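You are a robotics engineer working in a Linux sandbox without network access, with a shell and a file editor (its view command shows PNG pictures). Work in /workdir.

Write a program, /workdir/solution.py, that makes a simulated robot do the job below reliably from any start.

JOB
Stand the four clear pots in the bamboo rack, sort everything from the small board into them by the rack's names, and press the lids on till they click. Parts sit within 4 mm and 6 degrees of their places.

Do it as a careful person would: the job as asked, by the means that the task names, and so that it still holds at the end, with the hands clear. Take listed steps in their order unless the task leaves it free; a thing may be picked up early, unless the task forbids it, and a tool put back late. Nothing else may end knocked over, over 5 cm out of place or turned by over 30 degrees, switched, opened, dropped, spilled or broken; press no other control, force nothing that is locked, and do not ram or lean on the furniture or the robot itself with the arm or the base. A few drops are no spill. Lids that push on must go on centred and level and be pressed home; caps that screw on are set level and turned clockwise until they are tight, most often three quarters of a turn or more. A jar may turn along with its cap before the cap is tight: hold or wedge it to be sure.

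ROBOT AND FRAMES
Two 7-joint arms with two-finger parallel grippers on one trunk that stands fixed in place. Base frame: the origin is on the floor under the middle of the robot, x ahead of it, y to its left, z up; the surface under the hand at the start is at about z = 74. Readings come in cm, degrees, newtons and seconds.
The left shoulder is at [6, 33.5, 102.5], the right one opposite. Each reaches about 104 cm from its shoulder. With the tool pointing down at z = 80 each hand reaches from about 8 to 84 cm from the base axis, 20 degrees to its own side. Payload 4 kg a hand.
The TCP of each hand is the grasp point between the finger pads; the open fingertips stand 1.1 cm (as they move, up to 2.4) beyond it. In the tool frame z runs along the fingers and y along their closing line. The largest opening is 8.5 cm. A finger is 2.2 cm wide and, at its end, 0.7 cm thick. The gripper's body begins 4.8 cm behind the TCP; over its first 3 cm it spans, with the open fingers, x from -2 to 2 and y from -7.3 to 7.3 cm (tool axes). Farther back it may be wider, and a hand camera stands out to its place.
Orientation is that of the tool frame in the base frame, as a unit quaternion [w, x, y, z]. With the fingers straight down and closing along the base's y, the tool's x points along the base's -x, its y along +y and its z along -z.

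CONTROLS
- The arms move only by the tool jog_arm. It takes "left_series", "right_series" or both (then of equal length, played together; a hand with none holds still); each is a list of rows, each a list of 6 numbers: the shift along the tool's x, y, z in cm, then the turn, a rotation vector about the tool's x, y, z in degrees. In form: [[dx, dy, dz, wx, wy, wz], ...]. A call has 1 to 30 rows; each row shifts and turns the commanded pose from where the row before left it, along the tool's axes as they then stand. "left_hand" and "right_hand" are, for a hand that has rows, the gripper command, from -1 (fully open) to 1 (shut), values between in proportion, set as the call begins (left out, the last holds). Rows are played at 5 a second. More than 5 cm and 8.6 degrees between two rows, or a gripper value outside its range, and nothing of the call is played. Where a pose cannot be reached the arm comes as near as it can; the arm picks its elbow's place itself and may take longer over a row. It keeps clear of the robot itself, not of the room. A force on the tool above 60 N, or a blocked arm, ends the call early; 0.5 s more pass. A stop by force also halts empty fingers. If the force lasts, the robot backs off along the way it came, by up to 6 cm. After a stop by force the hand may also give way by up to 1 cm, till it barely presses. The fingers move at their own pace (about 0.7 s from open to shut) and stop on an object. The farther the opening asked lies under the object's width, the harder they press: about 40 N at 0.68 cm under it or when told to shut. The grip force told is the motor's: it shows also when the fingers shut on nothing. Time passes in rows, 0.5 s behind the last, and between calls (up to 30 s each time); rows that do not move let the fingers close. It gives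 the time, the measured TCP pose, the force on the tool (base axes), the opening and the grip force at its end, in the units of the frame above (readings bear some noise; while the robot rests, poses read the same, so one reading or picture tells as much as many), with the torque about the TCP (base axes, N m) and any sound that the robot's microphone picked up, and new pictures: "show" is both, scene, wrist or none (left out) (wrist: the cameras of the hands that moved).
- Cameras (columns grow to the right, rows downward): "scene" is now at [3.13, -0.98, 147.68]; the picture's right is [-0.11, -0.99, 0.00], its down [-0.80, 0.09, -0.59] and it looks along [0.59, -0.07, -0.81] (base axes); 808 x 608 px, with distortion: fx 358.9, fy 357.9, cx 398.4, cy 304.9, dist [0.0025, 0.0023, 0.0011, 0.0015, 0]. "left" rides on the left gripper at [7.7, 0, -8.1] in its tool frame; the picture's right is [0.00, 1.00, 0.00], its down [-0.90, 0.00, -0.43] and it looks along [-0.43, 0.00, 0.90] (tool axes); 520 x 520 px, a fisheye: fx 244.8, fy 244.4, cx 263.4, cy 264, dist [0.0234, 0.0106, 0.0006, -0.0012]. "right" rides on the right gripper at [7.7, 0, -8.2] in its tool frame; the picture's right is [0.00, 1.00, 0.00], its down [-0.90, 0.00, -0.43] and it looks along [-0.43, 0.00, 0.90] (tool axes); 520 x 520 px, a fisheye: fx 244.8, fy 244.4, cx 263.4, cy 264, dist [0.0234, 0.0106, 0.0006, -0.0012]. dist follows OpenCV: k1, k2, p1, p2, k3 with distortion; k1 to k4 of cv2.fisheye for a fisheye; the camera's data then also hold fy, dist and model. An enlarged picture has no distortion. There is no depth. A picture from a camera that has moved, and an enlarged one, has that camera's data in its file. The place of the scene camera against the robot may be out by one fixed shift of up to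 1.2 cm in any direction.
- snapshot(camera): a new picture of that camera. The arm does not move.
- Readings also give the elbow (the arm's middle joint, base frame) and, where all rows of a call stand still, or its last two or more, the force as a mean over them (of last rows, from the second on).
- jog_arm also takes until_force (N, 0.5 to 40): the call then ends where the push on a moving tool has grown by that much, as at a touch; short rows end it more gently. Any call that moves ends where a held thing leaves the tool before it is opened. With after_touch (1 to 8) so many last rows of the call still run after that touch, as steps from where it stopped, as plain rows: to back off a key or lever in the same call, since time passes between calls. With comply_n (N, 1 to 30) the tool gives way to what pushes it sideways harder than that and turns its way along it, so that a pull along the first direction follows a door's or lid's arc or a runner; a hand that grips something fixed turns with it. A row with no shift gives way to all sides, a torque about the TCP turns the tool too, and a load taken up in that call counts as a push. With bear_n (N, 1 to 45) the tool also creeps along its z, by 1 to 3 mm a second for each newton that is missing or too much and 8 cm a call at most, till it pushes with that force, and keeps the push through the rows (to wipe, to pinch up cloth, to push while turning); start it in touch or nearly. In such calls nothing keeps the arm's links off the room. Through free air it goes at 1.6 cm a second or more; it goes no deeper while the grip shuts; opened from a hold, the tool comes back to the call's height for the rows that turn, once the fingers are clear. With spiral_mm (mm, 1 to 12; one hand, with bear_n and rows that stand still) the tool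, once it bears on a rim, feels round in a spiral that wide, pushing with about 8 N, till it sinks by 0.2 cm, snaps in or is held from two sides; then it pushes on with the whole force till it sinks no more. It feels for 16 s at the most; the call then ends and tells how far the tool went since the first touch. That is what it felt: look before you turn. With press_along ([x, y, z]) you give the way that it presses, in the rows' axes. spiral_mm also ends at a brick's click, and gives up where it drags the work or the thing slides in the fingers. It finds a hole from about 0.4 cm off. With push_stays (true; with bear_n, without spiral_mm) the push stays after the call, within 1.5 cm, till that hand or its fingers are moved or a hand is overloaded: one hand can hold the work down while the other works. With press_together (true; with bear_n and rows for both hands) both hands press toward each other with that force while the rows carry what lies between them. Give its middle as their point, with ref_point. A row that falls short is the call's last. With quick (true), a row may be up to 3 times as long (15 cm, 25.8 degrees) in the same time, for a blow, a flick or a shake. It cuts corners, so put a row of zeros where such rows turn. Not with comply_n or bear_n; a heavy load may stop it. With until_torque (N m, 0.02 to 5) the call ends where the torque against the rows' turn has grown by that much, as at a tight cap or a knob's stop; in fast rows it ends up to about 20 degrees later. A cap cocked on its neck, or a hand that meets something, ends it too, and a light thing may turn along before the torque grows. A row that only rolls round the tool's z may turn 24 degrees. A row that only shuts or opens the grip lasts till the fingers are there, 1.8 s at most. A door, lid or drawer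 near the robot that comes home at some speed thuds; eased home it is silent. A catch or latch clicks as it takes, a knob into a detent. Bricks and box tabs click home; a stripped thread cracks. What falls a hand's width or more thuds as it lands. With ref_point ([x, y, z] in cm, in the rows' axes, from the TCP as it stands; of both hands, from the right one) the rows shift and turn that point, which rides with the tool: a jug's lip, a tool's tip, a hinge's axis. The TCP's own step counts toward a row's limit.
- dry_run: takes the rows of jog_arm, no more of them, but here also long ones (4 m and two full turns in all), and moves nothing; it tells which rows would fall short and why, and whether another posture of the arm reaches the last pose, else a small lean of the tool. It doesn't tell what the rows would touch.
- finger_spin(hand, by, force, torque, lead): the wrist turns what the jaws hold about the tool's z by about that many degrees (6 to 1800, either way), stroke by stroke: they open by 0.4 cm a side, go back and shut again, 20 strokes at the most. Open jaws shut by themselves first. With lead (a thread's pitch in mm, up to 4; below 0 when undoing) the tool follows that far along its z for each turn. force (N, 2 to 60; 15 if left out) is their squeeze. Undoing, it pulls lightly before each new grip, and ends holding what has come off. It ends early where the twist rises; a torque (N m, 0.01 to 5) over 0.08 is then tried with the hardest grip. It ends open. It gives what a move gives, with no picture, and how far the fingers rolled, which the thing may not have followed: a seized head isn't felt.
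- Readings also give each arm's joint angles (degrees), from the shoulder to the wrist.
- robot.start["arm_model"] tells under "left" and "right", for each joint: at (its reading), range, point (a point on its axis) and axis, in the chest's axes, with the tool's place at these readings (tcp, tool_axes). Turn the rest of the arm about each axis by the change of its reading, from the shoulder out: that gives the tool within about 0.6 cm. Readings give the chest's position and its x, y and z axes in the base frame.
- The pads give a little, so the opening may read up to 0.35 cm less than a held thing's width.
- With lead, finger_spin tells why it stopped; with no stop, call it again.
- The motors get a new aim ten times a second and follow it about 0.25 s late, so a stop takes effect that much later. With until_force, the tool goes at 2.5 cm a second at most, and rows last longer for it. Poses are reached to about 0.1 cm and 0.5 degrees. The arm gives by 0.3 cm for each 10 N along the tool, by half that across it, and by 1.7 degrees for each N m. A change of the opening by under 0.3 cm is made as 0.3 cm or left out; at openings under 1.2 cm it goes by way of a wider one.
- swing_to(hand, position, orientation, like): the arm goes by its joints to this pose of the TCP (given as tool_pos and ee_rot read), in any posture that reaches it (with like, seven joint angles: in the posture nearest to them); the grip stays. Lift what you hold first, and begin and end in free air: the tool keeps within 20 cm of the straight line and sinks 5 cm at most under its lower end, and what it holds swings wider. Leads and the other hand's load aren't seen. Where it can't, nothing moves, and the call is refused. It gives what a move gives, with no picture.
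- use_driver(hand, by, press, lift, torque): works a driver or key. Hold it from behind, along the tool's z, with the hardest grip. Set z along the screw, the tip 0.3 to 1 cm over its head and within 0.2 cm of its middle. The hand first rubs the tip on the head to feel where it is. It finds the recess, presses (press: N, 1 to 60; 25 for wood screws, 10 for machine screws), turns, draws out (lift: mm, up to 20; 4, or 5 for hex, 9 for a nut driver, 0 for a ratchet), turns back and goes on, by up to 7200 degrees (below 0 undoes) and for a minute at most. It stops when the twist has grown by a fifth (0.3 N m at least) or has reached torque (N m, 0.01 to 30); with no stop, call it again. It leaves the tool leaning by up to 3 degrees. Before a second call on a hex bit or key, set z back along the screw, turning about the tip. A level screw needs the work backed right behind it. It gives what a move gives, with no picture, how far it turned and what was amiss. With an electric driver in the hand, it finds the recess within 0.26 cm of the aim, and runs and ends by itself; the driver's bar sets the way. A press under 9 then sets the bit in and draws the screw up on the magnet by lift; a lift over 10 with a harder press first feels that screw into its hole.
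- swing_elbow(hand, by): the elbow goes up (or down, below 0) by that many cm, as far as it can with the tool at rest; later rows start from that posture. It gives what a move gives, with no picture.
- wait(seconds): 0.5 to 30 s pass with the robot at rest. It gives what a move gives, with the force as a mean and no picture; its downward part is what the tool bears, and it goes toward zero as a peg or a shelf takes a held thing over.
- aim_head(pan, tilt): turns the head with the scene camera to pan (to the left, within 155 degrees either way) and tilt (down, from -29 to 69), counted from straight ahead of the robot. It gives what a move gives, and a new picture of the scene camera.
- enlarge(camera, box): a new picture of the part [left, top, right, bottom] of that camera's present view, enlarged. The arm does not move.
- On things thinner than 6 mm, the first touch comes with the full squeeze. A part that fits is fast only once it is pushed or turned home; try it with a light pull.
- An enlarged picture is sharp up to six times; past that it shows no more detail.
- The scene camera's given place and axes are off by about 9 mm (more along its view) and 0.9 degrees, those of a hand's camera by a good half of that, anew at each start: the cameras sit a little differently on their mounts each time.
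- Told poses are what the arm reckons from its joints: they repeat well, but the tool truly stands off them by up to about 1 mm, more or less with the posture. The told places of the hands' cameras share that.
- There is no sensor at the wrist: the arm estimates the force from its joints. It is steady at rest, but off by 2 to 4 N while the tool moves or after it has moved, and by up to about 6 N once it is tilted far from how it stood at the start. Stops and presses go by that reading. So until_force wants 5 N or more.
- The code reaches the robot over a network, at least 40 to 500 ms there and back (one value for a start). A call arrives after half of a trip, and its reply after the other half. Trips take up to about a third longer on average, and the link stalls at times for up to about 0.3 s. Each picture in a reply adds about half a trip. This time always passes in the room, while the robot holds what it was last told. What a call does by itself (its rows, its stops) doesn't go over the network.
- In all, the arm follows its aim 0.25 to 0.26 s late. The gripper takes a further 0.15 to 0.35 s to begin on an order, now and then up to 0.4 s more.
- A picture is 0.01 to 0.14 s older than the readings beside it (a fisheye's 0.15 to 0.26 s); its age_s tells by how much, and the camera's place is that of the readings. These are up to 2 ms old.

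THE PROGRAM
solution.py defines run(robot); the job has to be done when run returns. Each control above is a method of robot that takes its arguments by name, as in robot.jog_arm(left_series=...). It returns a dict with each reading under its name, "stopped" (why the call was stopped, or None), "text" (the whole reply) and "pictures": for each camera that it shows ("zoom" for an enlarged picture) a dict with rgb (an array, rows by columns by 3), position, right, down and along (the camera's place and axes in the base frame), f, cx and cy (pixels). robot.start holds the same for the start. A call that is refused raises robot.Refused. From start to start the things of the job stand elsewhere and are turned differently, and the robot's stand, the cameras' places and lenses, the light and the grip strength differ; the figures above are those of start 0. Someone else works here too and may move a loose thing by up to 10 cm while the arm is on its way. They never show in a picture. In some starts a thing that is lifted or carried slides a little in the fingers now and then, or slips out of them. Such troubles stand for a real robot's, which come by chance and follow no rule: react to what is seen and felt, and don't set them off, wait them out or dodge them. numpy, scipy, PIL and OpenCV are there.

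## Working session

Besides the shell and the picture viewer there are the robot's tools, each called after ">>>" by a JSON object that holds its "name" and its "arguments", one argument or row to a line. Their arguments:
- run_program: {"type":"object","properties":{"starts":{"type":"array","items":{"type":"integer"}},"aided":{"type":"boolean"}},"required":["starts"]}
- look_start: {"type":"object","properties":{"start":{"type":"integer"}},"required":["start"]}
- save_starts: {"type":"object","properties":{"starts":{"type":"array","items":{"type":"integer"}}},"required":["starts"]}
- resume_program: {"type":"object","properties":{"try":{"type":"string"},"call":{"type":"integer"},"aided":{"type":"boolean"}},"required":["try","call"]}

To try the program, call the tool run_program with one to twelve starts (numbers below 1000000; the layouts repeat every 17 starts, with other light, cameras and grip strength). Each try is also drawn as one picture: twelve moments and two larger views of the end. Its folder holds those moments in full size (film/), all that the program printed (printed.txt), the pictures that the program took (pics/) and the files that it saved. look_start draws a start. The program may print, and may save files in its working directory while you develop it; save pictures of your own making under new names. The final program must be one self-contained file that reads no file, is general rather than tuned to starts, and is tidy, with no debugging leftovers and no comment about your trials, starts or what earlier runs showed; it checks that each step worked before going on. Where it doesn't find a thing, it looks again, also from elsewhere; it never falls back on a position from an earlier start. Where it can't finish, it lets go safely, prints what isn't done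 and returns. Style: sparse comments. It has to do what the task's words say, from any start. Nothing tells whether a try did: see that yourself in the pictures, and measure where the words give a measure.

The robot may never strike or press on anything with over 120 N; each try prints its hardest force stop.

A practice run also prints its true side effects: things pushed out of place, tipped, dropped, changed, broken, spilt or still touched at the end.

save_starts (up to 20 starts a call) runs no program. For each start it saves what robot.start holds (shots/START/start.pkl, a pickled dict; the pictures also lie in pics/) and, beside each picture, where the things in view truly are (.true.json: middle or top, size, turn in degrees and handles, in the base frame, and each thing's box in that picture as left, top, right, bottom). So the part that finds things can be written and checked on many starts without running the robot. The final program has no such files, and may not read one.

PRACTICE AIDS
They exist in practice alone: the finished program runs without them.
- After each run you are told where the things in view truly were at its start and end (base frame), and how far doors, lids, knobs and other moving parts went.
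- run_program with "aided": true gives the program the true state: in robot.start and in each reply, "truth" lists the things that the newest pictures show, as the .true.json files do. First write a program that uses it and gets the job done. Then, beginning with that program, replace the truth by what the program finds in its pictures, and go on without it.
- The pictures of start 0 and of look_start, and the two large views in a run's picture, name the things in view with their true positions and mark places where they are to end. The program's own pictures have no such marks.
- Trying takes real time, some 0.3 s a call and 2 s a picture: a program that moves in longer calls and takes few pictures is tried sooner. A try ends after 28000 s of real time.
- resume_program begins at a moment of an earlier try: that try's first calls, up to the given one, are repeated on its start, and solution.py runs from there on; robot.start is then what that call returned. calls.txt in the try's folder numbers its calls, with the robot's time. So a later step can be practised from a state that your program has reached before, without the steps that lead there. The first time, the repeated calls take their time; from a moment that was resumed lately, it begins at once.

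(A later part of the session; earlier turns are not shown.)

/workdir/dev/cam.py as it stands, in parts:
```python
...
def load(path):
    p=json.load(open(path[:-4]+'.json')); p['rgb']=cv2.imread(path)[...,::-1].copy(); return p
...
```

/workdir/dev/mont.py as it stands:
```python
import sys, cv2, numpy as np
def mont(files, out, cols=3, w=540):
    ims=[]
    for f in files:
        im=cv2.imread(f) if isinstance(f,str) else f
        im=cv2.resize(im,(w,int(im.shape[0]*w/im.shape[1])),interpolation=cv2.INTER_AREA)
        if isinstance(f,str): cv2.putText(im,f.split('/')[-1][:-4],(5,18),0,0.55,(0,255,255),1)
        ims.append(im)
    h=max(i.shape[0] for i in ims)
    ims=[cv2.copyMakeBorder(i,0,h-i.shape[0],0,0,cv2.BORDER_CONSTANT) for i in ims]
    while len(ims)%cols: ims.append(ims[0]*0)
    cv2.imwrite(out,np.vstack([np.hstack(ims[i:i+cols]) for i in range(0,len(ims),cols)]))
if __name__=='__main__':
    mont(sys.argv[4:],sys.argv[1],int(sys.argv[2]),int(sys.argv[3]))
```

>>> {"name": "run_program", "arguments": {
  "starts": [18,19,20,21,22,23,24],
  "aided": true
}}

```text
start 18: the program ran to its end; ended at 37 s after 25 calls; force stops 0; side effects: none; picture: runs/011_start18/film.png
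truly, at the start (base frame, cm): bamboo prep rack middle [65.5, -5.8, 75.0], turned -90.0 degrees; prep pot middle [50.8, 9.6, 76.7], turned -91.0 degrees; prep pot middle [50.8, -2.2, 76.7], turned -94.0 degrees; prep pot middle [48.7, -14.0, 76.7], turned -89.0 degrees; prep pot middle [47.0, -26.3, 76.7], turned -96.0 degrees; small peeled onion middle [63.7, 43.2, 75.6], turned 97.0 degrees; small peeled onion middle [68.1, 28.3, 75.6], turned 58.0 degrees; small peeled onion middle [75.3, 20.8, 75.6], turned -78.0 degrees; small jalapeno middle [54.6, 42.8, 75.0], turned -39.0 degrees; small jalapeno middle [55.4, 23.4, 76.4], turned 37.0 degrees; thyme bunch middle [68.0, 36.3, 74.9], turned 23.0 degrees; scallion bunch middle [48.7, 23.5, 76.4], turned -128.0 degrees; prep pot lid middle [48.2, -39.7, 75.6], turned -117.0 degrees; prep pot lid middle [63.1, -40.3, 75.6], turned -97.0 degrees; prep pot lid middle [85.9, -38.1, 75.6], turned 98.0 degrees; prep pot lid middle [88.5, 30.1, 75.6], turned 171.0 degrees
truly, at the end (base frame, cm): bamboo prep rack middle [65.5, -5.8, 75.0], turned -90.0 degrees; prep pot middle [50.8, 9.6, 76.7], turned -91.0 degrees; prep pot middle [50.8, -2.2, 76.7], turned -94.0 degrees; prep pot middle [48.7, -14.0, 76.7], turned -89.0 degrees; prep pot middle [47.0, -26.3, 76.7], turned -96.0 degrees; small peeled onion middle [63.7, 43.2, 75.6], turned 97.0 degrees; small peeled onion middle [68.1, 28.3, 75.6], turned 58.0 degrees; small peeled onion middle [75.3, 20.8, 75.6], turned -78.0 degrees; small jalapeno middle [54.6, 42.8, 75.0], turned -39.0 degrees; small jalapeno middle [55.4, 23.4, 76.4], turned 37.0 degrees; thyme bunch middle [68.0, 36.3, 74.9], turned 23.0 degrees; scallion bunch middle [48.7, 23.5, 76.4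], turned -128.0 degrees; prep pot lid middle [48.2, -39.7, 75.6], turned -117.0 degrees; prep pot lid middle [63.1, -40.3, 75.6], turned -97.0 degrees; prep pot lid middle [85.9, -38.1, 75.6], turned 98.0 degrees; prep pot lid middle [88.5, 30.1, 75.6], turned 171.0 degrees
[-22.7, 20.5, -9.8, 67.9, 3.5, 91.8, 143.5] [9.8, 23.7, 19.6, 61.7, -7.8, 95.9, 142.5]
[-25.1, 21.5, -13.5, 66.9, 4.8, 92.4, 143.0]
[12.9, 23.9, 24.3, 62.0, -9.4, 95.9, 144.0]

start 19: the program ran to its end; ended at 44 s after 25 calls; force stops 0; side effects: none; picture: runs/011_start19/film.png
truly, at the start (base frame, cm): bamboo prep rack middle [58.1, -19.0, 75.0], turned -90.0 degrees; prep pot middle [43.9, 0.1, 76.7], turned -179.0 degrees; prep pot middle [43.7, -11.5, 76.7], turned -81.0 degrees; prep pot middle [42.6, -23.8, 76.7], turned -88.0 degrees; prep pot middle [42.9, -37.5, 76.7], turned -67.0 degrees; small peeled onion middle [38.9, 30.8, 75.6], turned 152.0 degrees; small peeled onion middle [78.5, 12.5, 75.6], turned 165.0 degrees; small peeled onion middle [73.0, 10.1, 75.6], turned -20.0 degrees; small jalapeno middle [70.0, 3.1, 75.0], turned 95.0 degrees; small jalapeno middle [37.8, 22.6, 75.1], turned -139.0 degrees; thyme bunch middle [52.8, 33.6, 75.1], turned 85.0 degrees; scallion bunch middle [41.4, 13.0, 76.4], turned -82.0 degrees; prep pot lid middle [38.3, -50.9, 75.6], turned 98.0 degrees; prep pot lid middle [56.5, -49.2, 75.6], turned -168.0 degrees; prep pot lid middle [76.8, -46.6, 75.6], turned 27.0 degrees; prep pot lid middle [76.7, 24.7, 75.6], turned 67.0 degrees
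truly, at the end (base frame, cm): bamboo prep rack middle [58.1, -19.0, 75.0], turned -90.0 degrees; prep pot middle [43.9, 0.1, 76.7], turned -179.0 degrees; prep pot middle [43.7, -11.5, 76.7], turned -81.0 degrees; prep pot middle [42.6, -23.8, 76.7], turned -88.0 degrees; prep pot middle [42.9, -37.5, 76.7], turned -67.0 degrees; small peeled onion middle [38.9, 30.8, 75.6], turned 152.0 degrees; small peeled onion middle [78.5, 12.5, 75.6], turned 165.0 degrees; small peeled onion middle [73.0, 10.1, 75.6], turned -20.0 degrees; small jalapeno middle [70.0, 3.1, 75.0], turned 95.0 degrees; small jalapeno middle [37.8, 22.6, 75.1], turned -139.0 degrees; thyme bunch middle [52.8, 33.6, 75.1], turned 85.0 degrees; scallion bunch middle [41.4, 13.0, 76.4], turned -82.0 degrees; prep pot lid middle [38.3, -50.9, 75.6], turned 98.0 degrees; prep pot lid middle [56.5, -49.2, 75.6], turned -168.0 degrees; prep pot lid middle [76.8, -46.6, 75.6], turned 27.0 degrees; prep pot lid middle [76.7, 24.7, 75.6], turned 67.0 degrees
[-24.4, 20.8, -12.3, 67.8, 4.2, 92.0, 143.0] [9.6, 23.6, 19.7, 62.1, -8.3, 95.6, 142.9]
[-26.3, 21.3, -15.6, 67.5, 5.8, 92.2, 141.8]
[11.5, 23.8, 22.4, 62.1, -8.8, 95.7, 143.3]

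start 20: the program ran to its end; ended at 39 s after 25 calls; force stops 0; side effects: none; picture: runs/011_start20/film.png
truly, at the start (base frame, cm): bamboo prep rack middle [66.7, -5.9, 75.0], turned -92.0 degrees; prep pot middle [47.8, 12.9, 76.7], turned -100.0 degrees; prep pot middle [50.1, -0.7, 76.7], turned -164.0 degrees; prep pot middle [49.4, -14.3, 76.7], turned -87.0 degrees; prep pot middle [49.1, -26.0, 76.7], turned -88.0 degrees; small peeled onion middle [52.4, 43.1, 75.6], turned 109.0 degrees; small peeled onion middle [75.8, 36.8, 75.6], turned -18.0 degrees; small peeled onion middle [67.8, 27.1, 75.6], turned 135.0 degrees; small jalapeno middle [44.4, 39.0, 76.4], turned -95.0 degrees; small jalapeno middle [55.5, 26.9, 76.4], turned 43.0 degrees; thyme bunch middle [68.2, 36.2, 74.9], turned -79.0 degrees; scallion bunch middle [46.2, 28.1, 76.4], turned 54.0 degrees; prep pot lid middle [47.0, -39.7, 75.6], turned 126.0 degrees; prep pot lid middle [65.1, -39.3, 75.6], turned -88.0 degrees; prep pot lid middle [84.6, -33.6, 75.6], turned -95.0 degrees; prep pot lid middle [81.9, 25.6, 75.6], turned 130.0 degrees
truly, at the end (base frame, cm): bamboo prep rack middle [66.7, -5.9, 75.0], turned -92.0 degrees; prep pot middle [47.8, 12.9, 76.7], turned -100.0 degrees; prep pot middle [50.1, -0.7, 76.7], turned -164.0 degrees; prep pot middle [49.4, -14.3, 76.7], turned -87.0 degrees; prep pot middle [49.1, -26.0, 76.7], turned -88.0 degrees; small peeled onion middle [52.4, 43.1, 75.6], turned 109.0 degrees; small peeled onion middle [75.8, 36.8, 75.6], turned -18.0 degrees; small peeled onion middle [67.8, 27.1, 75.6], turned 135.0 degrees; small jalapeno middle [44.4, 39.0, 76.4], turned -95.0 degrees; small jalapeno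 middle [55.5, 26.9, 76.4], turned 43.0 degrees; thyme bunch middle [68.2, 36.2, 74.9], turned -79.0 degrees; scallion bunch middle [46.2, 28.1, 76.4], turned 54.0 degrees; prep pot lid middle [47.0, -39.7, 75.6], turned 126.0 degrees; prep pot lid middle [65.1, -39.3, 75.6], turned -88.0 degrees; prep pot lid middle [84.6, -33.6, 75.6], turned -95.0 degrees; prep pot lid middle [81.9, 25.6, 75.6], turned 130.0 degrees
[-24.7, 20.9, -12.8, 67.5, 4.5, 92.2, 143.0] [9.7, 23.4, 19.5, 62.3, -8.0, 95.4, 142.5]
[-24.8, 21.0, -13.5, 67.2, 4.8, 92.4, 142.7]
[12.8, 24.1, 25.4, 61.9, -10.5, 96.0, 144.5]

start 21: the program ran to its end; ended at 43 s after 25 calls; force stops 0; side effects: none; picture: runs/011_start21/film.png
truly, at the start (base frame, cm): bamboo prep rack middle [55.3, -15.8, 75.0], turned -102.0 degrees; prep pot middle [38.2, 1.2, 76.7], turned -91.0 degrees; prep pot middle [37.3, -10.1, 76.7], turned -84.0 degrees; prep pot middle [37.8, -22.1, 76.7], turned -87.0 degrees; prep pot middle [37.3, -38.5, 76.7], turned -85.0 degrees; small peeled onion middle [54.1, 30.4, 75.6], turned 85.0 degrees; small peeled onion middle [70.0, 23.1, 75.6], turned -110.0 degrees; small peeled onion middle [61.9, 24.2, 75.6], turned 171.0 degrees; small jalapeno middle [53.0, 18.0, 76.4], turned -33.0 degrees; small jalapeno middle [44.0, 10.5, 76.4], turned 87.0 degrees; thyme bunch middle [36.0, 26.2, 76.3], turned 114.0 degrees; scallion bunch middle [33.1, 11.6, 75.2], turned -112.0 degrees; prep pot lid middle [38.8, -52.5, 75.6], turned 75.0 degrees; prep pot lid middle [51.5, -45.8, 75.6], turned -87.0 degrees; prep pot lid middle [64.7, -48.6, 75.6], turned -170.0 degrees; prep pot lid middle [74.0, 13.4, 75.6], turned 174.0 degrees
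truly, at the end (base frame, cm): bamboo prep rack middle [55.3, -15.8, 75.0], turned -102.0 degrees; prep pot middle [38.2, 1.2, 76.7], turned -91.0 degrees; prep pot middle [37.3, -10.1, 76.7], turned -84.0 degrees; prep pot middle [37.8, -22.1, 76.7], turned -87.0 degrees; prep pot middle [37.3, -38.5, 76.7], turned -85.0 degrees; small peeled onion middle [54.1, 30.4, 75.6], turned 85.0 degrees; small peeled onion middle [70.0, 23.1, 75.6], turned -110.0 degrees; small peeled onion middle [61.9, 24.2, 75.6], turned 171.0 degrees; small jalapeno middle [53.0, 18.0, 76.4], turned -33.0 degrees; small jalapeno middle [44.0, 10.5, 76.4], turned 87.0 degrees; thyme bunch middle [36.0, 26.2, 76.3], turned 114.0 degrees; scallion bunch middle [33.1, 11.6, 75.2], turned -112.0 degrees; prep pot lid middle [38.8, -52.5, 75.6], turned 75.0 degrees; prep pot lid middle [51.5, -45.8, 75.6], turned -87.0 degrees; prep pot lid middle [64.7, -48.6, 75.6], turned -170.0 degrees; prep pot lid middle [74.0, 13.4, 75.6], turned 174.0 degrees
[-24.3, 20.7, -12.5, 68.0, 4.4, 91.6, 143.1] [10.1, 23.6, 20.1, 62.1, -8.1, 95.6, 142.7]
[-26.1, 21.0, -15.2, 67.6, 5.5, 92.1, 142.1]
[-2.6, 23.6, -2.5, 61.1, 1.1, 95.5, 135.9]

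start 22: the program ran to its end; ended at 38 s after 25 calls; force stops 0; side effects: none; picture: runs/011_start22/film.png
truly, at the start (base frame, cm): bamboo prep rack middle [58.0, -4.5, 75.0], turned -92.0 degrees; prep pot middle [41.9, 10.9, 76.7], turned -94.0 degrees; prep pot middle [42.1, -1.2, 76.7], turned -83.0 degrees; prep pot middle [42.5, -12.9, 76.7], turned -91.0 degrees; prep pot middle [40.3, -28.5, 76.7], turned 97.0 degrees; small peeled onion middle [78.3, 21.7, 75.6], turned -36.0 degrees; small peeled onion middle [68.9, 15.6, 75.6], turned -92.0 degrees; small peeled onion middle [56.4, 25.9, 77.0], turned 138.0 degrees; small jalapeno middle [60.5, 44.6, 75.0], turned -63.0 degrees; small jalapeno middle [46.6, 22.6, 76.4], turned 35.0 degrees; thyme bunch middle [35.5, 33.7, 74.9], turned 28.0 degrees; scallion bunch middle [36.5, 23.2, 75.8], turned -43.0 degrees; prep pot lid middle [41.7, -42.4, 75.6], turned -139.0 degrees; prep pot lid middle [55.9, -38.5, 75.6], turned 72.0 degrees; prep pot lid middle [71.2, -43.1, 75.6], turned -35.0 degrees; prep pot lid middle [77.5, 33.5, 75.6], turned 151.0 degrees
truly, at the end (base frame, cm): bamboo prep rack middle [58.0, -4.5, 75.0], turned -92.0 degrees; prep pot middle [41.9, 10.9, 76.7], turned -94.0 degrees; prep pot middle [42.1, -1.2, 76.7], turned -83.0 degrees; prep pot middle [42.5, -12.9, 76.7], turned -91.0 degrees; prep pot middle [40.3, -28.5, 76.7], turned 97.0 degrees; small peeled onion middle [78.3, 21.7, 75.6], turned -36.0 degrees; small peeled onion middle [68.9, 15.6, 75.6], turned -92.0 degrees; small peeled onion middle [56.4, 25.9, 77.0], turned 138.0 degrees; small jalapeno middle [60.5, 44.6, 75.0], turned -63.0 degrees; small jalapeno middle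 [46.6, 22.6, 76.4], turned 35.0 degrees; thyme bunch middle [35.5, 33.7, 74.9], turned 28.0 degrees; scallion bunch middle [36.5, 23.2, 75.8], turned -43.0 degrees; prep pot lid middle [41.7, -42.4, 75.6], turned -139.0 degrees; prep pot lid middle [55.9, -38.5, 75.6], turned 72.0 degrees; prep pot lid middle [71.2, -43.1, 75.6], turned -35.0 degrees; prep pot lid middle [77.5, 33.5, 75.6], turned 151.0 degrees
[-24.2, 20.8, -12.3, 67.8, 4.5, 91.9, 142.9] [9.6, 23.8, 19.3, 61.8, -7.7, 95.9, 142.3]
[-23.3, 20.3, -10.4, 68.4, 3.6, 91.6, 143.4]
[12.9, 24.2, 24.4, 61.7, -9.5, 96.0, 144.1]

start 23: the program ran to its end; ended at 42 s after 25 calls; force stops 0; side effects: none; picture: runs/011_start23/film.png
truly, at the start (base frame, cm): bamboo prep rack middle [65.5, -12.8, 75.0], turned -95.0 degrees; prep pot middle [48.6, 5.1, 76.7], turned -82.0 degrees; prep pot middle [49.5, -7.3, 76.7], turned -93.0 degrees; prep pot middle [49.1, -18.9, 76.7], turned -91.0 degrees; prep pot middle [48.1, -30.6, 76.7], turned -91.0 degrees; small peeled onion middle [82.7, 21.3, 75.6], turned 123.0 degrees; small peeled onion middle [62.4, 13.8, 77.0], turned -53.0 degrees; small peeled onion middle [48.3, 26.5, 77.0], turned -2.0 degrees; small jalapeno middle [76.5, 31.5, 75.0], turned -94.0 degrees; small jalapeno middle [50.0, 37.0, 75.0], turned -123.0 degrees; thyme bunch middle [66.2, 36.8, 74.9], turned -24.0 degrees; scallion bunch middle [46.5, 19.5, 76.4], turned 103.0 degrees; prep pot lid middle [47.8, -42.8, 75.6], turned -83.0 degrees; prep pot lid middle [63.6, -45.4, 75.6], turned -67.0 degrees; prep pot lid middle [84.5, -41.9, 75.6], turned 123.0 degrees; prep pot lid middle [73.7, 21.6, 75.6], turned -84.0 degrees
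truly, at the end (base frame, cm): bamboo prep rack middle [65.5, -12.8, 75.0], turned -95.0 degrees; prep pot middle [48.6, 5.1, 76.7], turned -82.0 degrees; prep pot middle [49.5, -7.3, 76.7], turned -93.0 degrees; prep pot middle [49.1, -18.9, 76.7], turned -91.0 degrees; prep pot middle [48.1, -30.6, 76.7], turned -91.0 degrees; small peeled onion middle [82.7, 21.3, 75.6], turned 123.0 degrees; small peeled onion middle [62.4, 13.8, 77.0], turned -53.0 degrees; small peeled onion middle [48.3, 26.5, 77.0], turned -2.0 degrees; small jalapeno middle [76.5, 31.5, 75.0], turned -94.0 degrees; small jalapeno middle [50.0, 37.0, 75.0], turned -123.0 degrees; thyme bunch middle [66.2, 36.8, 74.9], turned -24.0 degrees; scallion bunch middle [46.5, 19.5, 76.4], turned 103.0 degrees; prep pot lid middle [47.8, -42.8, 75.6], turned -83.0 degrees; prep pot lid middle [63.6, -45.4, 75.6], turned -67.0 degrees; prep pot lid middle [84.5, -41.9, 75.6], turned 123.0 degrees; prep pot lid middle [73.7, 21.6, 75.6], turned -84.0 degrees
[-24.5, 20.6, -12.6, 68.0, 4.5, 91.6, 143.0] [10.3, 23.6, 20.2, 61.9, -7.8, 95.8, 142.4]
[-26.0, 21.2, -14.7, 67.6, 5.1, 92.1, 142.5]
[12.5, 24.0, 24.5, 61.8, -9.8, 96.1, 144.0]

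start 24: the program ran to its end; ended at 40 s after 25 calls; force stops 0; side effects: none; picture: runs/011_start24/film.png
truly, at the start (base frame, cm): bamboo prep rack middle [57.0, -10.8, 75.0], turned -92.0 degrees; prep pot middle [43.3, 4.9, 76.7], turned -88.0 degrees; prep pot middle [42.4, -6.8, 76.7], turned -85.0 degrees; prep pot middle [42.6, -19.0, 76.7], turned -88.0 degrees; prep pot middle [41.8, -30.1, 76.7], turned -88.0 degrees; small peeled onion middle [59.5, 25.3, 77.0], turned 48.0 degrees; small peeled onion middle [60.6, 38.5, 75.6], turned 124.0 degrees; small peeled onion middle [68.1, -9.5, 75.6], turned -84.0 degrees; small jalapeno middle [53.3, 24.5, 76.4], turned -180.0 degrees; small jalapeno middle [73.4, 29.6, 75.0], turned 49.0 degrees; thyme bunch middle [41.2, 22.0, 76.3], turned -53.0 degrees; scallion bunch middle [50.0, 38.5, 75.2], turned -115.0 degrees; prep pot lid middle [41.8, -43.9, 75.6], turned -84.0 degrees; prep pot lid middle [55.1, -39.9, 75.6], turned -86.0 degrees; prep pot lid middle [70.9, -42.6, 75.6], turned 17.0 degrees; prep pot lid middle [75.8, 16.5, 75.6], turned -169.0 degrees
truly, at the end (base frame, cm): bamboo prep rack middle [57.0, -10.8, 75.0], turned -92.0 degrees; prep pot middle [43.3, 4.9, 76.7], turned -88.0 degrees; prep pot middle [42.4, -6.8, 76.7], turned -85.0 degrees; prep pot middle [42.6, -19.0, 76.7], turned -88.0 degrees; prep pot middle [41.8, -30.1, 76.7], turned -88.0 degrees; small peeled onion middle [59.5, 25.3, 77.0], turned 48.0 degrees; small peeled onion middle [60.6, 38.5, 75.6], turned 124.0 degrees; small peeled onion middle [68.1, -9.5, 75.6], turned -84.0 degrees; small jalapeno middle [53.3, 24.5, 76.4], turned -180.0 degrees; small jalapeno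 middle [73.4, 29.6, 75.0], turned 49.0 degrees; thyme bunch middle [41.2, 22.0, 76.3], turned -53.0 degrees; scallion bunch middle [50.0, 38.5, 75.2], turned -115.0 degrees; prep pot lid middle [41.8, -43.9, 75.6], turned -84.0 degrees; prep pot lid middle [55.1, -39.9, 75.6], turned -86.0 degrees; prep pot lid middle [70.9, -42.6, 75.6], turned 17.0 degrees; prep pot lid middle [75.8, 16.5, 75.6], turned -169.0 degrees
[-24.6, 20.7, -12.7, 67.9, 4.5, 91.8, 142.9] [10.1, 23.7, 20.1, 61.9, -8.1, 95.8, 142.6]
[-24.5, 21.2, -13.0, 67.0, 4.9, 92.4, 142.9]
[12.0, 24.0, 23.2, 61.8, -9.1, 96.1, 143.5]
```

>>> {"name": "run_program", "arguments": {
  "starts": [25,26,27,30,31,32,33],
  "aided": true
}}

```text
start 25: the program ran to its end; ended at 42 s after 25 calls; force stops 0; side effects: none; picture: runs/012_start25/film.png
truly, at the start (base frame, cm): bamboo prep rack middle [56.7, -9.2, 75.0], turned -89.0 degrees; prep pot middle [40.8, 6.3, 76.7], turned -84.0 degrees; prep pot middle [42.3, -6.8, 76.7], turned -98.0 degrees; prep pot middle [43.5, -18.2, 76.7], turned -90.0 degrees; prep pot middle [39.9, -31.1, 76.7], turned 84.0 degrees; small peeled onion middle [53.8, 38.6, 75.6], turned 114.0 degrees; small peeled onion middle [68.4, 6.2, 75.6], turned 31.0 degrees; small peeled onion middle [61.0, 36.7, 75.6], turned 27.0 degrees; small jalapeno middle [44.7, 28.4, 76.4], turned -42.0 degrees; small jalapeno middle [46.5, 36.3, 75.0], turned 20.0 degrees; thyme bunch middle [66.8, 29.6, 74.9], turned 172.0 degrees; scallion bunch middle [38.3, 17.8, 76.0], turned 158.0 degrees; prep pot lid middle [45.8, -46.5, 75.6], turned -53.0 degrees; prep pot lid middle [61.2, -45.5, 75.6], turned -153.0 degrees; prep pot lid middle [81.8, -40.5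, 75.6], turned 13.0 degrees; prep pot lid middle [80.6, 19.2, 75.6], turned 114.0 degrees
truly, at the end (base frame, cm): bamboo prep rack middle [56.7, -9.2, 75.0], turned -89.0 degrees; prep pot middle [40.8, 6.3, 76.7], turned -84.0 degrees; prep pot middle [42.3, -6.8, 76.7], turned -98.0 degrees; prep pot middle [43.5, -18.2, 76.7], turned -90.0 degrees; prep pot middle [39.9, -31.1, 76.7], turned 84.0 degrees; small peeled onion middle [53.8, 38.6, 75.6], turned 114.0 degrees; small peeled onion middle [68.4, 6.2, 75.6], turned 31.0 degrees; small peeled onion middle [61.0, 36.7, 75.6], turned 27.0 degrees; small jalapeno middle [44.7, 28.4, 76.4], turned -42.0 degrees; small jalapeno middle [46.5, 36.3, 75.0], turned 20.0 degrees; thyme bunch middle [66.8, 29.6, 74.9], turned 172.0 degrees; scallion bunch middle [38.3, 17.8, 76.0], turned 158.0 degrees; prep pot lid middle [45.8, -46.5, 75.6], turned -53.0 degrees; prep pot lid middle [61.2, -45.5, 75.6], turned -153.0 degrees; prep pot lid middle [81.8, -40.5, 75.6], turned 13.0 degrees; prep pot lid middle [80.6, 19.2, 75.6], turned 114.0 degrees
[-24.4, 20.7, -12.4, 67.9, 4.4, 91.8, 143.0] [10.0, 23.5, 19.8, 62.1, -7.8, 95.5, 142.2]
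[-24.6, 20.4, -12.6, 68.1, 4.4, 92.0, 142.7]
[8.9, 23.3, 17.1, 62.1, -6.4, 95.5, 141.2]

start 26: the program ran to its end; ended at 46 s after 25 calls; force stops 0; side effects: none; picture: runs/012_start26/film.png
truly, at the start (base frame, cm): bamboo prep rack middle [58.0, -12.0, 75.0], turned -90.0 degrees; prep pot middle [41.8, 5.8, 76.7], turned -180.0 degrees; prep pot middle [43.3, -6.8, 76.7], turned -98.0 degrees; prep pot middle [43.9, -18.3, 76.7], turned -90.0 degrees; prep pot middle [43.1, -32.5, 76.7], turned 129.0 degrees; small peeled onion middle [48.5, 38.7, 75.6], turned 56.0 degrees; small peeled onion middle [60.6, 11.0, 75.6], turned 164.0 degrees; small peeled onion middle [42.8, 35.3, 75.6], turned -101.0 degrees; small jalapeno middle [57.6, 30.8, 76.4], turned -44.0 degrees; small jalapeno middle [65.7, 33.1, 75.0], turned 167.0 degrees; thyme bunch middle [43.7, 27.9, 76.3], turned -142.0 degrees; scallion bunch middle [43.3, 16.9, 76.4], turned 168.0 degrees; prep pot lid middle [43.2, -47.1, 75.6], turned 38.0 degrees; prep pot lid middle [57.8, -41.8, 75.6], turned -98.0 degrees; prep pot lid middle [76.9, -42.2, 75.6], turned -146.0 degrees; prep pot lid middle [82.0, 25.6, 75.6], turned -44.0 degrees
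truly, at the end (base frame, cm): bamboo prep rack middle [58.0, -12.0, 75.0], turned -90.0 degrees; prep pot middle [41.8, 5.8, 76.7], turned -180.0 degrees; prep pot middle [43.3, -6.8, 76.7], turned -98.0 degrees; prep pot middle [43.9, -18.3, 76.7], turned -90.0 degrees; prep pot middle [43.1, -32.5, 76.7], turned 129.0 degrees; small peeled onion middle [48.5, 38.7, 75.6], turned 56.0 degrees; small peeled onion middle [60.6, 11.0, 75.6], turned 164.0 degrees; small peeled onion middle [42.8, 35.3, 75.6], turned -101.0 degrees; small jalapeno middle [57.6, 30.8, 76.4], turned -44.0 degrees; small jalapeno middle [65.7, 33.1, 75.0], turned 167.0 degrees; thyme bunch middle [43.7, 27.9, 76.3], turned -142.0 degrees; scallion bunch middle [43.3, 16.9, 76.4], turned 168.0 degrees; prep pot lid middle [43.2, -47.1, 75.6], turned 38.0 degrees; prep pot lid middle [57.8, -41.8, 75.6], turned -98.0 degrees; prep pot lid middle [76.9, -42.2, 75.6], turned -146.0 degrees; prep pot lid middle [82.0, 25.6, 75.6], turned -44.0 degrees
[-24.6, 20.8, -12.6, 67.8, 4.2, 91.8, 143.1] [9.6, 23.6, 19.4, 61.9, -7.8, 95.8, 142.7]
[-25.2, 21.2, -13.5, 67.6, 4.6, 92.1, 142.7]
[11.9, 24.2, 23.0, 61.3, -9.0, 96.4, 143.2]

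start 27: the program ran to its end; ended at 44 s after 25 calls; force stops 0; side effects: none; picture: runs/012_start27/film.png
truly, at the start (base frame, cm): bamboo prep rack middle [66.6, -7.8, 75.0], turned -98.0 degrees; prep pot middle [49.4, 10.5, 76.7], turned -95.0 degrees; prep pot middle [47.4, -1.6, 76.7], turned -82.0 degrees; prep pot middle [49.7, -14.1, 76.7], turned -84.0 degrees; prep pot middle [47.6, -27.7, 76.7], turned -91.0 degrees; small peeled onion middle [67.8, 43.8, 75.7], turned -146.0 degrees; small peeled onion middle [62.0, 16.1, 75.6], turned -5.0 degrees; small peeled onion middle [52.9, 40.9, 75.6], turned 134.0 degrees; small jalapeno middle [70.5, 40.1, 75.0], turned 32.0 degrees; small jalapeno middle [55.2, 33.0, 76.4], turned 171.0 degrees; thyme bunch middle [42.6, 38.4, 75.0], turned -178.0 degrees; scallion bunch middle [53.4, 24.2, 76.4], turned -36.0 degrees; prep pot lid middle [46.0, -40.7, 75.6], turned 53.0 degrees; prep pot lid middle [62.0, -37.5, 75.6], turned -15.0 degrees; prep pot lid middle [84.8, -39.6, 75.6], turned -32.0 degrees; prep pot lid middle [75.1, 25.6, 75.6], turned -120.0 degrees
truly, at the end (base frame, cm): bamboo prep rack middle [66.6, -7.8, 75.0], turned -98.0 degrees; prep pot middle [49.4, 10.5, 76.7], turned -95.0 degrees; prep pot middle [47.4, -1.6, 76.7], turned -82.0 degrees; prep pot middle [49.7, -14.1, 76.7], turned -84.0 degrees; prep pot middle [47.6, -27.7, 76.7], turned -91.0 degrees; small peeled onion middle [67.8, 43.8, 75.7], turned -146.0 degrees; small peeled onion middle [62.0, 16.1, 75.6], turned -5.0 degrees; small peeled onion middle [52.9, 40.9, 75.6], turned 134.0 degrees; small jalapeno middle [70.5, 40.1, 75.0], turned 32.0 degrees; small jalapeno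 middle [55.2, 33.0, 76.4], turned 171.0 degrees; thyme bunch middle [42.6, 38.4, 75.0], turned -178.0 degrees; scallion bunch middle [53.4, 24.2, 76.4], turned -36.0 degrees; prep pot lid middle [46.0, -40.7, 75.6], turned 53.0 degrees; prep pot lid middle [62.0, -37.5, 75.6], turned -15.0 degrees; prep pot lid middle [84.8, -39.6, 75.6], turned -32.0 degrees; prep pot lid middle [75.1, 25.6, 75.6], turned -120.0 degrees
[-24.5, 20.7, -12.4, 67.7, 4.3, 91.9, 143.0] [9.7, 23.8, 19.8, 61.8, -8.2, 95.8, 142.8]
[-24.9, 21.0, -12.7, 67.9, 4.3, 91.8, 143.1]
[12.9, 23.6, 24.5, 62.5, -9.6, 95.5, 143.4]

start 30: the program ran to its end; ended at 39 s after 25 calls; force stops 0; side effects: none; picture: runs/012_start30/film.png
truly, at the start (base frame, cm): bamboo prep rack middle [57.5, -10.0, 75.0], turned -90.0 degrees; prep pot middle [44.4, 5.2, 76.7], turned -91.0 degrees; prep pot middle [44.0, -6.9, 76.7], turned -82.0 degrees; prep pot middle [44.3, -19.3, 76.7], turned -90.0 degrees; prep pot middle [43.5, -30.2, 76.7], turned -90.0 degrees; small peeled onion middle [68.3, 9.6, 75.6], turned 166.0 degrees; small peeled onion middle [63.8, 24.0, 75.6], turned 26.0 degrees; small peeled onion middle [57.9, 36.9, 75.6], turned -14.0 degrees; small jalapeno middle [58.1, 15.5, 76.4], turned -14.0 degrees; small jalapeno middle [50.9, 15.1, 76.4], turned 7.0 degrees; thyme bunch middle [37.8, 22.5, 74.9], turned -153.0 degrees; scallion bunch middle [40.8, 36.2, 75.0], turned -4.0 degrees; prep pot lid middle [41.0, -44.2, 75.6], turned -159.0 degrees; prep pot lid middle [57.7, -38.7, 75.6], turned -10.0 degrees; prep pot lid middle [75.7, -41.0, 75.6], turned 106.0 degrees; prep pot lid middle [81.0, 19.6, 75.6], turned 2.0 degrees
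truly, at the end (base frame, cm): bamboo prep rack middle [57.5, -10.0, 75.0], turned -90.0 degrees; prep pot middle [44.4, 5.2, 76.7], turned -91.0 degrees; prep pot middle [44.0, -6.9, 76.7], turned -82.0 degrees; prep pot middle [44.3, -19.3, 76.7], turned -90.0 degrees; prep pot middle [43.5, -30.2, 76.7], turned -90.0 degrees; small peeled onion middle [68.3, 9.6, 75.6], turned 166.0 degrees; small peeled onion middle [63.8, 24.0, 75.6], turned 26.0 degrees; small peeled onion middle [57.9, 36.9, 75.6], turned -14.0 degrees; small jalapeno middle [58.1, 15.5, 76.4], turned -14.0 degrees; small jalapeno middle [50.9, 15.1, 76.4], turned 7.0 degrees; thyme bunch middle [37.8, 22.5, 74.9], turned -153.0 degrees; scallion bunch middle [40.8, 36.2, 75.0], turned -4.0 degrees; prep pot lid middle [41.0, -44.2, 75.6], turned -159.0 degrees; prep pot lid middle [57.7, -38.7, 75.6], turned -10.0 degrees; prep pot lid middle [75.7, -41.0, 75.6], turned 106.0 degrees; prep pot lid middle [81.0, 19.6, 75.6], turned 2.0 degrees
[-24.6, 20.9, -12.7, 67.6, 4.5, 92.1, 142.8] [10.3, 23.5, 20.1, 62.2, -7.8, 95.5, 142.3]
[-26.0, 21.4, -14.6, 67.3, 5.0, 92.2, 142.7]
[12.2, 23.9, 23.9, 61.9, -9.6, 96.0, 143.8]

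start 31: the program ran to its end; ended at 39 s after 25 calls; force stops 0; side effects: none; picture: runs/012_start31/film.png
truly, at the start (base frame, cm): bamboo prep rack middle [62.1, -11.3, 75.0], turned -88.0 degrees; prep pot middle [48.5, 6.0, 76.7], turned -90.0 degrees; prep pot middle [47.3, -6.2, 76.7], turned -82.0 degrees; prep pot middle [48.5, -18.2, 76.7], turned -90.0 degrees; prep pot middle [47.6, -32.7, 76.7], turned -85.0 degrees; small peeled onion middle [73.8, 4.4, 75.6], turned -141.0 degrees; small peeled onion middle [49.2, 37.2, 75.6], turned -9.0 degrees; small peeled onion middle [75.2, 12.1, 75.6], turned 19.0 degrees; small jalapeno middle [63.8, 26.0, 76.4], turned 80.0 degrees; small jalapeno middle [62.8, 17.5, 76.4], turned 42.0 degrees; thyme bunch middle [62.9, 37.3, 74.9], turned 23.0 degrees; scallion bunch middle [47.0, 15.9, 76.4], turned -159.0 degrees; prep pot lid middle [52.7, -47.3, 75.6], turned -174.0 degrees; prep pot lid middle [67.2, -44.9, 75.6], turned 66.0 degrees; prep pot lid middle [86.8, -38.3, 75.6], turned 116.0 degrees; prep pot lid middle [82.0, 24.7, 75.6], turned -141.0 degrees
truly, at the end (base frame, cm): bamboo prep rack middle [62.1, -11.3, 75.0], turned -88.0 degrees; prep pot middle [48.5, 6.0, 76.7], turned -90.0 degrees; prep pot middle [47.3, -6.2, 76.7], turned -82.0 degrees; prep pot middle [48.5, -18.2, 76.7], turned -90.0 degrees; prep pot middle [47.6, -32.7, 76.7], turned -85.0 degrees; small peeled onion middle [73.8, 4.4, 75.6], turned -141.0 degrees; small peeled onion middle [49.2, 37.2, 75.6], turned -9.0 degrees; small peeled onion middle [75.2, 12.1, 75.6], turned 19.0 degrees; small jalapeno middle [63.8, 26.0, 76.4], turned 80.0 degrees; small jalapeno middle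 [62.8, 17.5, 76.4], turned 42.0 degrees; thyme bunch middle [62.9, 37.3, 74.9], turned 23.0 degrees; scallion bunch middle [47.0, 15.9, 76.4], turned -159.0 degrees; prep pot lid middle [52.7, -47.3, 75.6], turned -174.0 degrees; prep pot lid middle [67.2, -44.9, 75.6], turned 66.0 degrees; prep pot lid middle [86.8, -38.3, 75.6], turned 116.0 degrees; prep pot lid middle [82.0, 24.7, 75.6], turned -141.0 degrees
[-23.9, 20.7, -11.6, 67.9, 4.0, 91.8, 143.2] [9.7, 23.2, 19.6, 62.7, -7.9, 95.0, 142.5]
[-25.0, 20.8, -13.6, 67.8, 5.0, 91.9, 142.5]
[13.8, 23.6, 25.8, 62.4, -9.8, 95.6, 144.1]

start 32: the program ran to its end; ended at 40 s after 25 calls; force stops 0; side effects: none; picture: runs/012_start32/film.png
truly, at the start (base frame, cm): bamboo prep rack middle [57.5, -10.9, 75.0], turned -91.0 degrees; prep pot middle [39.0, 7.0, 76.7], turned 7.0 degrees; prep pot middle [42.6, -5.4, 76.7], turned -101.0 degrees; prep pot middle [40.9, -17.9, 76.7], turned 177.0 degrees; prep pot middle [42.0, -29.5, 76.7], turned -83.0 degrees; small peeled onion middle [42.0, 36.0, 75.6], turned 32.0 degrees; small peeled onion middle [70.7, -5.8, 75.6], turned -172.0 degrees; small peeled onion middle [66.2, 29.0, 75.6], turned -48.0 degrees; small jalapeno middle [60.5, 15.1, 76.4], turned -140.0 degrees; small jalapeno middle [69.9, 8.3, 75.0], turned 95.0 degrees; thyme bunch middle [40.1, 28.7, 76.3], turned 165.0 degrees; scallion bunch middle [56.3, 37.7, 75.2], turned -117.0 degrees; prep pot lid middle [39.7, -43.0, 75.6], turned -61.0 degrees; prep pot lid middle [53.6, -45.5, 75.6], turned -92.0 degrees; prep pot lid middle [66.6, -42.3, 75.6], turned -73.0 degrees; prep pot lid middle [83.5, 19.1, 75.6], turned 44.0 degrees
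truly, at the end (base frame, cm): bamboo prep rack middle [57.5, -10.9, 75.0], turned -91.0 degrees; prep pot middle [39.0, 7.0, 76.7], turned 7.0 degrees; prep pot middle [42.6, -5.4, 76.7], turned -101.0 degrees; prep pot middle [40.9, -17.9, 76.7], turned 177.0 degrees; prep pot middle [42.0, -29.5, 76.7], turned -83.0 degrees; small peeled onion middle [42.0, 36.0, 75.6], turned 32.0 degrees; small peeled onion middle [70.7, -5.8, 75.6], turned -172.0 degrees; small peeled onion middle [66.2, 29.0, 75.6], turned -48.0 degrees; small jalapeno middle [60.5, 15.1, 76.4], turned -140.0 degrees; small jalapeno middle [69.9, 8.3, 75.0], turned 95.0 degrees; thyme bunch middle [40.1, 28.7, 76.3], turned 165.0 degrees; scallion bunch middle [56.3, 37.7, 75.2], turned -117.0 degrees; prep pot lid middle [39.7, -43.0, 75.6], turned -61.0 degrees; prep pot lid middle [53.6, -45.5, 75.6], turned -92.0 degrees; prep pot lid middle [66.6, -42.3, 75.6], turned -73.0 degrees; prep pot lid middle [83.5, 19.1, 75.6], turned 44.0 degrees
[-24.5, 20.8, -12.6, 67.8, 4.5, 92.0, 142.8] [9.6, 24.0, 19.4, 61.5, -7.8, 96.1, 142.6]
[-24.5, 20.7, -12.0, 68.1, 4.1, 91.7, 143.3]
[8.5, 23.9, 16.9, 61.4, -6.5, 96.0, 141.4]

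start 33: the program ran to its end; ended at 50 s after 25 calls; force stops 0; side effects: none; picture: runs/012_start33/film.png
truly, at the start (base frame, cm): bamboo prep rack middle [63.0, -17.0, 75.0], turned -90.0 degrees; prep pot middle [46.6, -0.1, 76.7], turned -88.0 degrees; prep pot middle [48.2, -12.0, 76.7], turned -96.0 degrees; prep pot middle [48.4, -23.8, 76.7], turned -83.0 degrees; prep pot middle [49.9, -36.4, 76.7], turned 178.0 degrees; small peeled onion middle [46.3, 31.6, 75.6], turned -18.0 degrees; small peeled onion middle [68.9, 28.5, 75.6], turned -68.0 degrees; small peeled onion middle [75.9, 25.7, 75.6], turned 145.0 degrees; small jalapeno middle [41.1, 21.7, 75.0], turned 153.0 degrees; small jalapeno middle [62.2, 32.9, 75.0], turned 137.0 degrees; thyme bunch middle [74.5, 2.2, 74.9], turned 102.0 degrees; scallion bunch middle [42.9, 14.4, 75.9], turned -42.0 degrees; prep pot lid middle [47.6, -49.1, 75.6], turned 1.0 degrees; prep pot lid middle [59.3, -51.5, 75.6], turned -96.0 degrees; prep pot lid middle [75.4, -49.8, 75.6], turned -15.0 degrees; prep pot lid middle [74.2, 14.0, 75.6], turned 74.0 degrees
truly, at the end (base frame, cm): bamboo prep rack middle [63.0, -17.0, 75.0], turned -90.0 degrees; prep pot middle [46.6, -0.1, 76.7], turned -88.0 degrees; prep pot middle [48.2, -12.0, 76.7], turned -96.0 degrees; prep pot middle [48.4, -23.8, 76.7], turned -83.0 degrees; prep pot middle [49.9, -36.4, 76.7], turned 178.0 degrees; small peeled onion middle [46.3, 31.6, 75.6], turned -18.0 degrees; small peeled onion middle [68.9, 28.5, 75.6], turned -68.0 degrees; small peeled onion middle [75.9, 25.7, 75.6], turned 145.0 degrees; small jalapeno middle [41.1, 21.7, 75.0], turned 153.0 degrees; small jalapeno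 middle [62.2, 32.9, 75.0], turned 137.0 degrees; thyme bunch middle [74.5, 2.2, 74.9], turned 102.0 degrees; scallion bunch middle [42.9, 14.4, 75.9], turned -42.0 degrees; prep pot lid middle [47.6, -49.1, 75.6], turned 1.0 degrees; prep pot lid middle [59.3, -51.5, 75.6], turned -96.0 degrees; prep pot lid middle [75.4, -49.8, 75.6], turned -15.0 degrees; prep pot lid middle [74.2, 14.0, 75.6], turned 74.0 degrees
[-24.4, 20.8, -12.3, 67.8, 4.2, 91.9, 143.0] [9.8, 23.4, 19.5, 62.3, -7.7, 95.4, 142.3]
[-26.8, 20.8, -16.2, 68.2, 5.7, 91.8, 141.6]
[12.3, 24.0, 24.1, 61.8, -9.7, 96.1, 144.1]
```

```bash
cd /workdir && cat runs/011_start18/pics/006_zoom.json; echo; cat runs/011_start18/pics/010_left.json; echo; python3 - <<'E'
import pickle,cv2
L=pickle.load(open('runs/011_start18/log.pkl','rb'))
for n,k,r in L[3:8]:
    print(n,k,{c:{a:b for a,b in p.items()} for c,p in r.get('pictures',{}).items()} if n!='aim_head' else '')
print(L[3][2]['truth'][0], L[3][2]['truth'][5])
print(cv2.imread('runs/011_start18/pics/006_zoom.png').shape)
E
python3 dev/mont.py dev/m0.png 3 640 runs/011_start18/pics/00[678]_zoom.png runs/012_start27/pics/00[678]_zoom.png
```

```text
{"position": [3.69, -0.01, 148.3], "right": [-0.0016, -1.0, 0.0], "down": [-0.7657, 0.0013, -0.6432], "along": [0.6432, -0.0011, -0.7657], "f": 994.4, "cx": 828.3, "cy": 208.5, "age_s": 0.045}
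{"position": [42.7, -8.03, 101.14], "right": [-0.4973, 0.8676, -0.0032], "down": [0.7834, 0.4506, 0.4282], "along": [0.373, 0.2104, -0.9037], "f": 244.8, "cx": 263.4, "cy": 264.0, "fy": 244.4, "dist": [0.0234, 0.0106, 0.0006, -0.0012], "model": "fisheye", "age_s": 0.224}
aim_head {'pan': 0, 'tilt': 50} 
enlarge {'camera': 'scene', 'box': [155, 237, 364, 436]} {'zoom': {'position': array([ 3.690e+00, -1.000e-02,  1.483e+02]), 'right': array([-0.0016, -1.    ,  0.    ]), 'down': array([-0.7657,  0.0013, -0.6432]), 'along': array([ 0.6432, -0.0011, -0.7657]), 'f': 994.4, 'cx': 828.3, 'cy': 208.5, 'age_s': 0.045}}
enlarge {'camera': 'scene', 'box': [326, 237, 514, 436]} {'zoom': {'position': array([ 3.690e+00, -1.000e-02,  1.483e+02]), 'right': array([-0.0016, -1.    ,  0.    ]), 'down': array([-0.7657,  0.0013, -0.6432]), 'along': array([ 0.6432, -0.0011, -0.7657]), 'f': 995.3, 'cx': 338.4, 'cy': 208.2, 'age_s': 0.025}}
enlarge {'camera': 'scene', 'box': [458, 236, 685, 435]} {'zoom': {'position': array([ 3.690e+00, -1.000e-02,  1.483e+02]), 'right': array([-0.0016, -1.    ,  0.    ]), 'down': array([-0.7657,  0.0013, -0.6432]), 'along': array([ 0.6432, -0.0011, -0.7657]), 'f': 996.5, 'cx': -122.0, 'cy': 211.1, 'age_s': 0.039}}
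jog_arm {'left_series': [[2.778138680804275, -2.264673425755053, 1.3607142857142855, 0.0, 0.0, 1.432468398911506], [2.720656609357018, -2.333415494305293, 1.3607142857142855, 0.0, 0.0, 1.432468398911506], [2.6614740406226294, -2.4006991036350014, 1.3607142857142855, 0.0, 0.0, 1.432468398911506], [2.600627965597044, -2.466482199339097, 1.3607142857142855, 0.0, 0.0, 1.432468398911506], [2.538156415020765, -2.530723664881447, 1.3607142857142858, 0.0, 0.0, 1.432468398911506], [2.474098435608442, -2.5933833472940138, 1.3607142857142853, 0.0, 0.0, 1.432468398911506], [2.4084940656434184, -2.654422082273744, 1.3607142857142855, 0.0, 0.0, 1.432468398911506], [2.3413843099525318, -2.7138017186615073, 1.3607142857142855, 0.0, 0.0, 1.432468398911506], [2.2728111142767844, -2.7714851422877893, 1.3607142857142855, 0.0, 0.0, 1.432468398911506], [2.202817339053916, -2.827436299170234, 1.3607142857142855, 0.0, 0.0, 1.432468398911506], [2.1314467326292608, -2.881620218048536, 1.3607142857142853, 0.0, 0.0, 1.432468398911506], [2.0587439039116355, -2.9340030322425927, 1.3607142857142858, 0.0, 0.0, 1.432468398911506], [1.9847542944913426, -2.9845520008202593, 1.3607142857142853, 0.0, 0.0, 1.432468398911506], [1.909524150237732, -3.033235529061486, 1.3607142857142855, 0.0, 0.0, 1.432468398911506], [0, 0, 0, 0, 0, 0]]} {}
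{'name': 'bamboo prep rack', 'centre': [65.5, -5.8, 75.0], 'size': [42.0, 13.2, 2.0], 'yaw': -90.0, 'tilt': 0, 'foot_top_z': [74.0, 76.0]} {'name': 'small peeled onion', 'centre': [63.7, 43.2, 75.6], 'size': [3.3, 3.1, 3.2], 'yaw': 97.0, 'tilt': 0, 'foot_top_z': [74.0, 77.1]}
(609, 808, 3)
```

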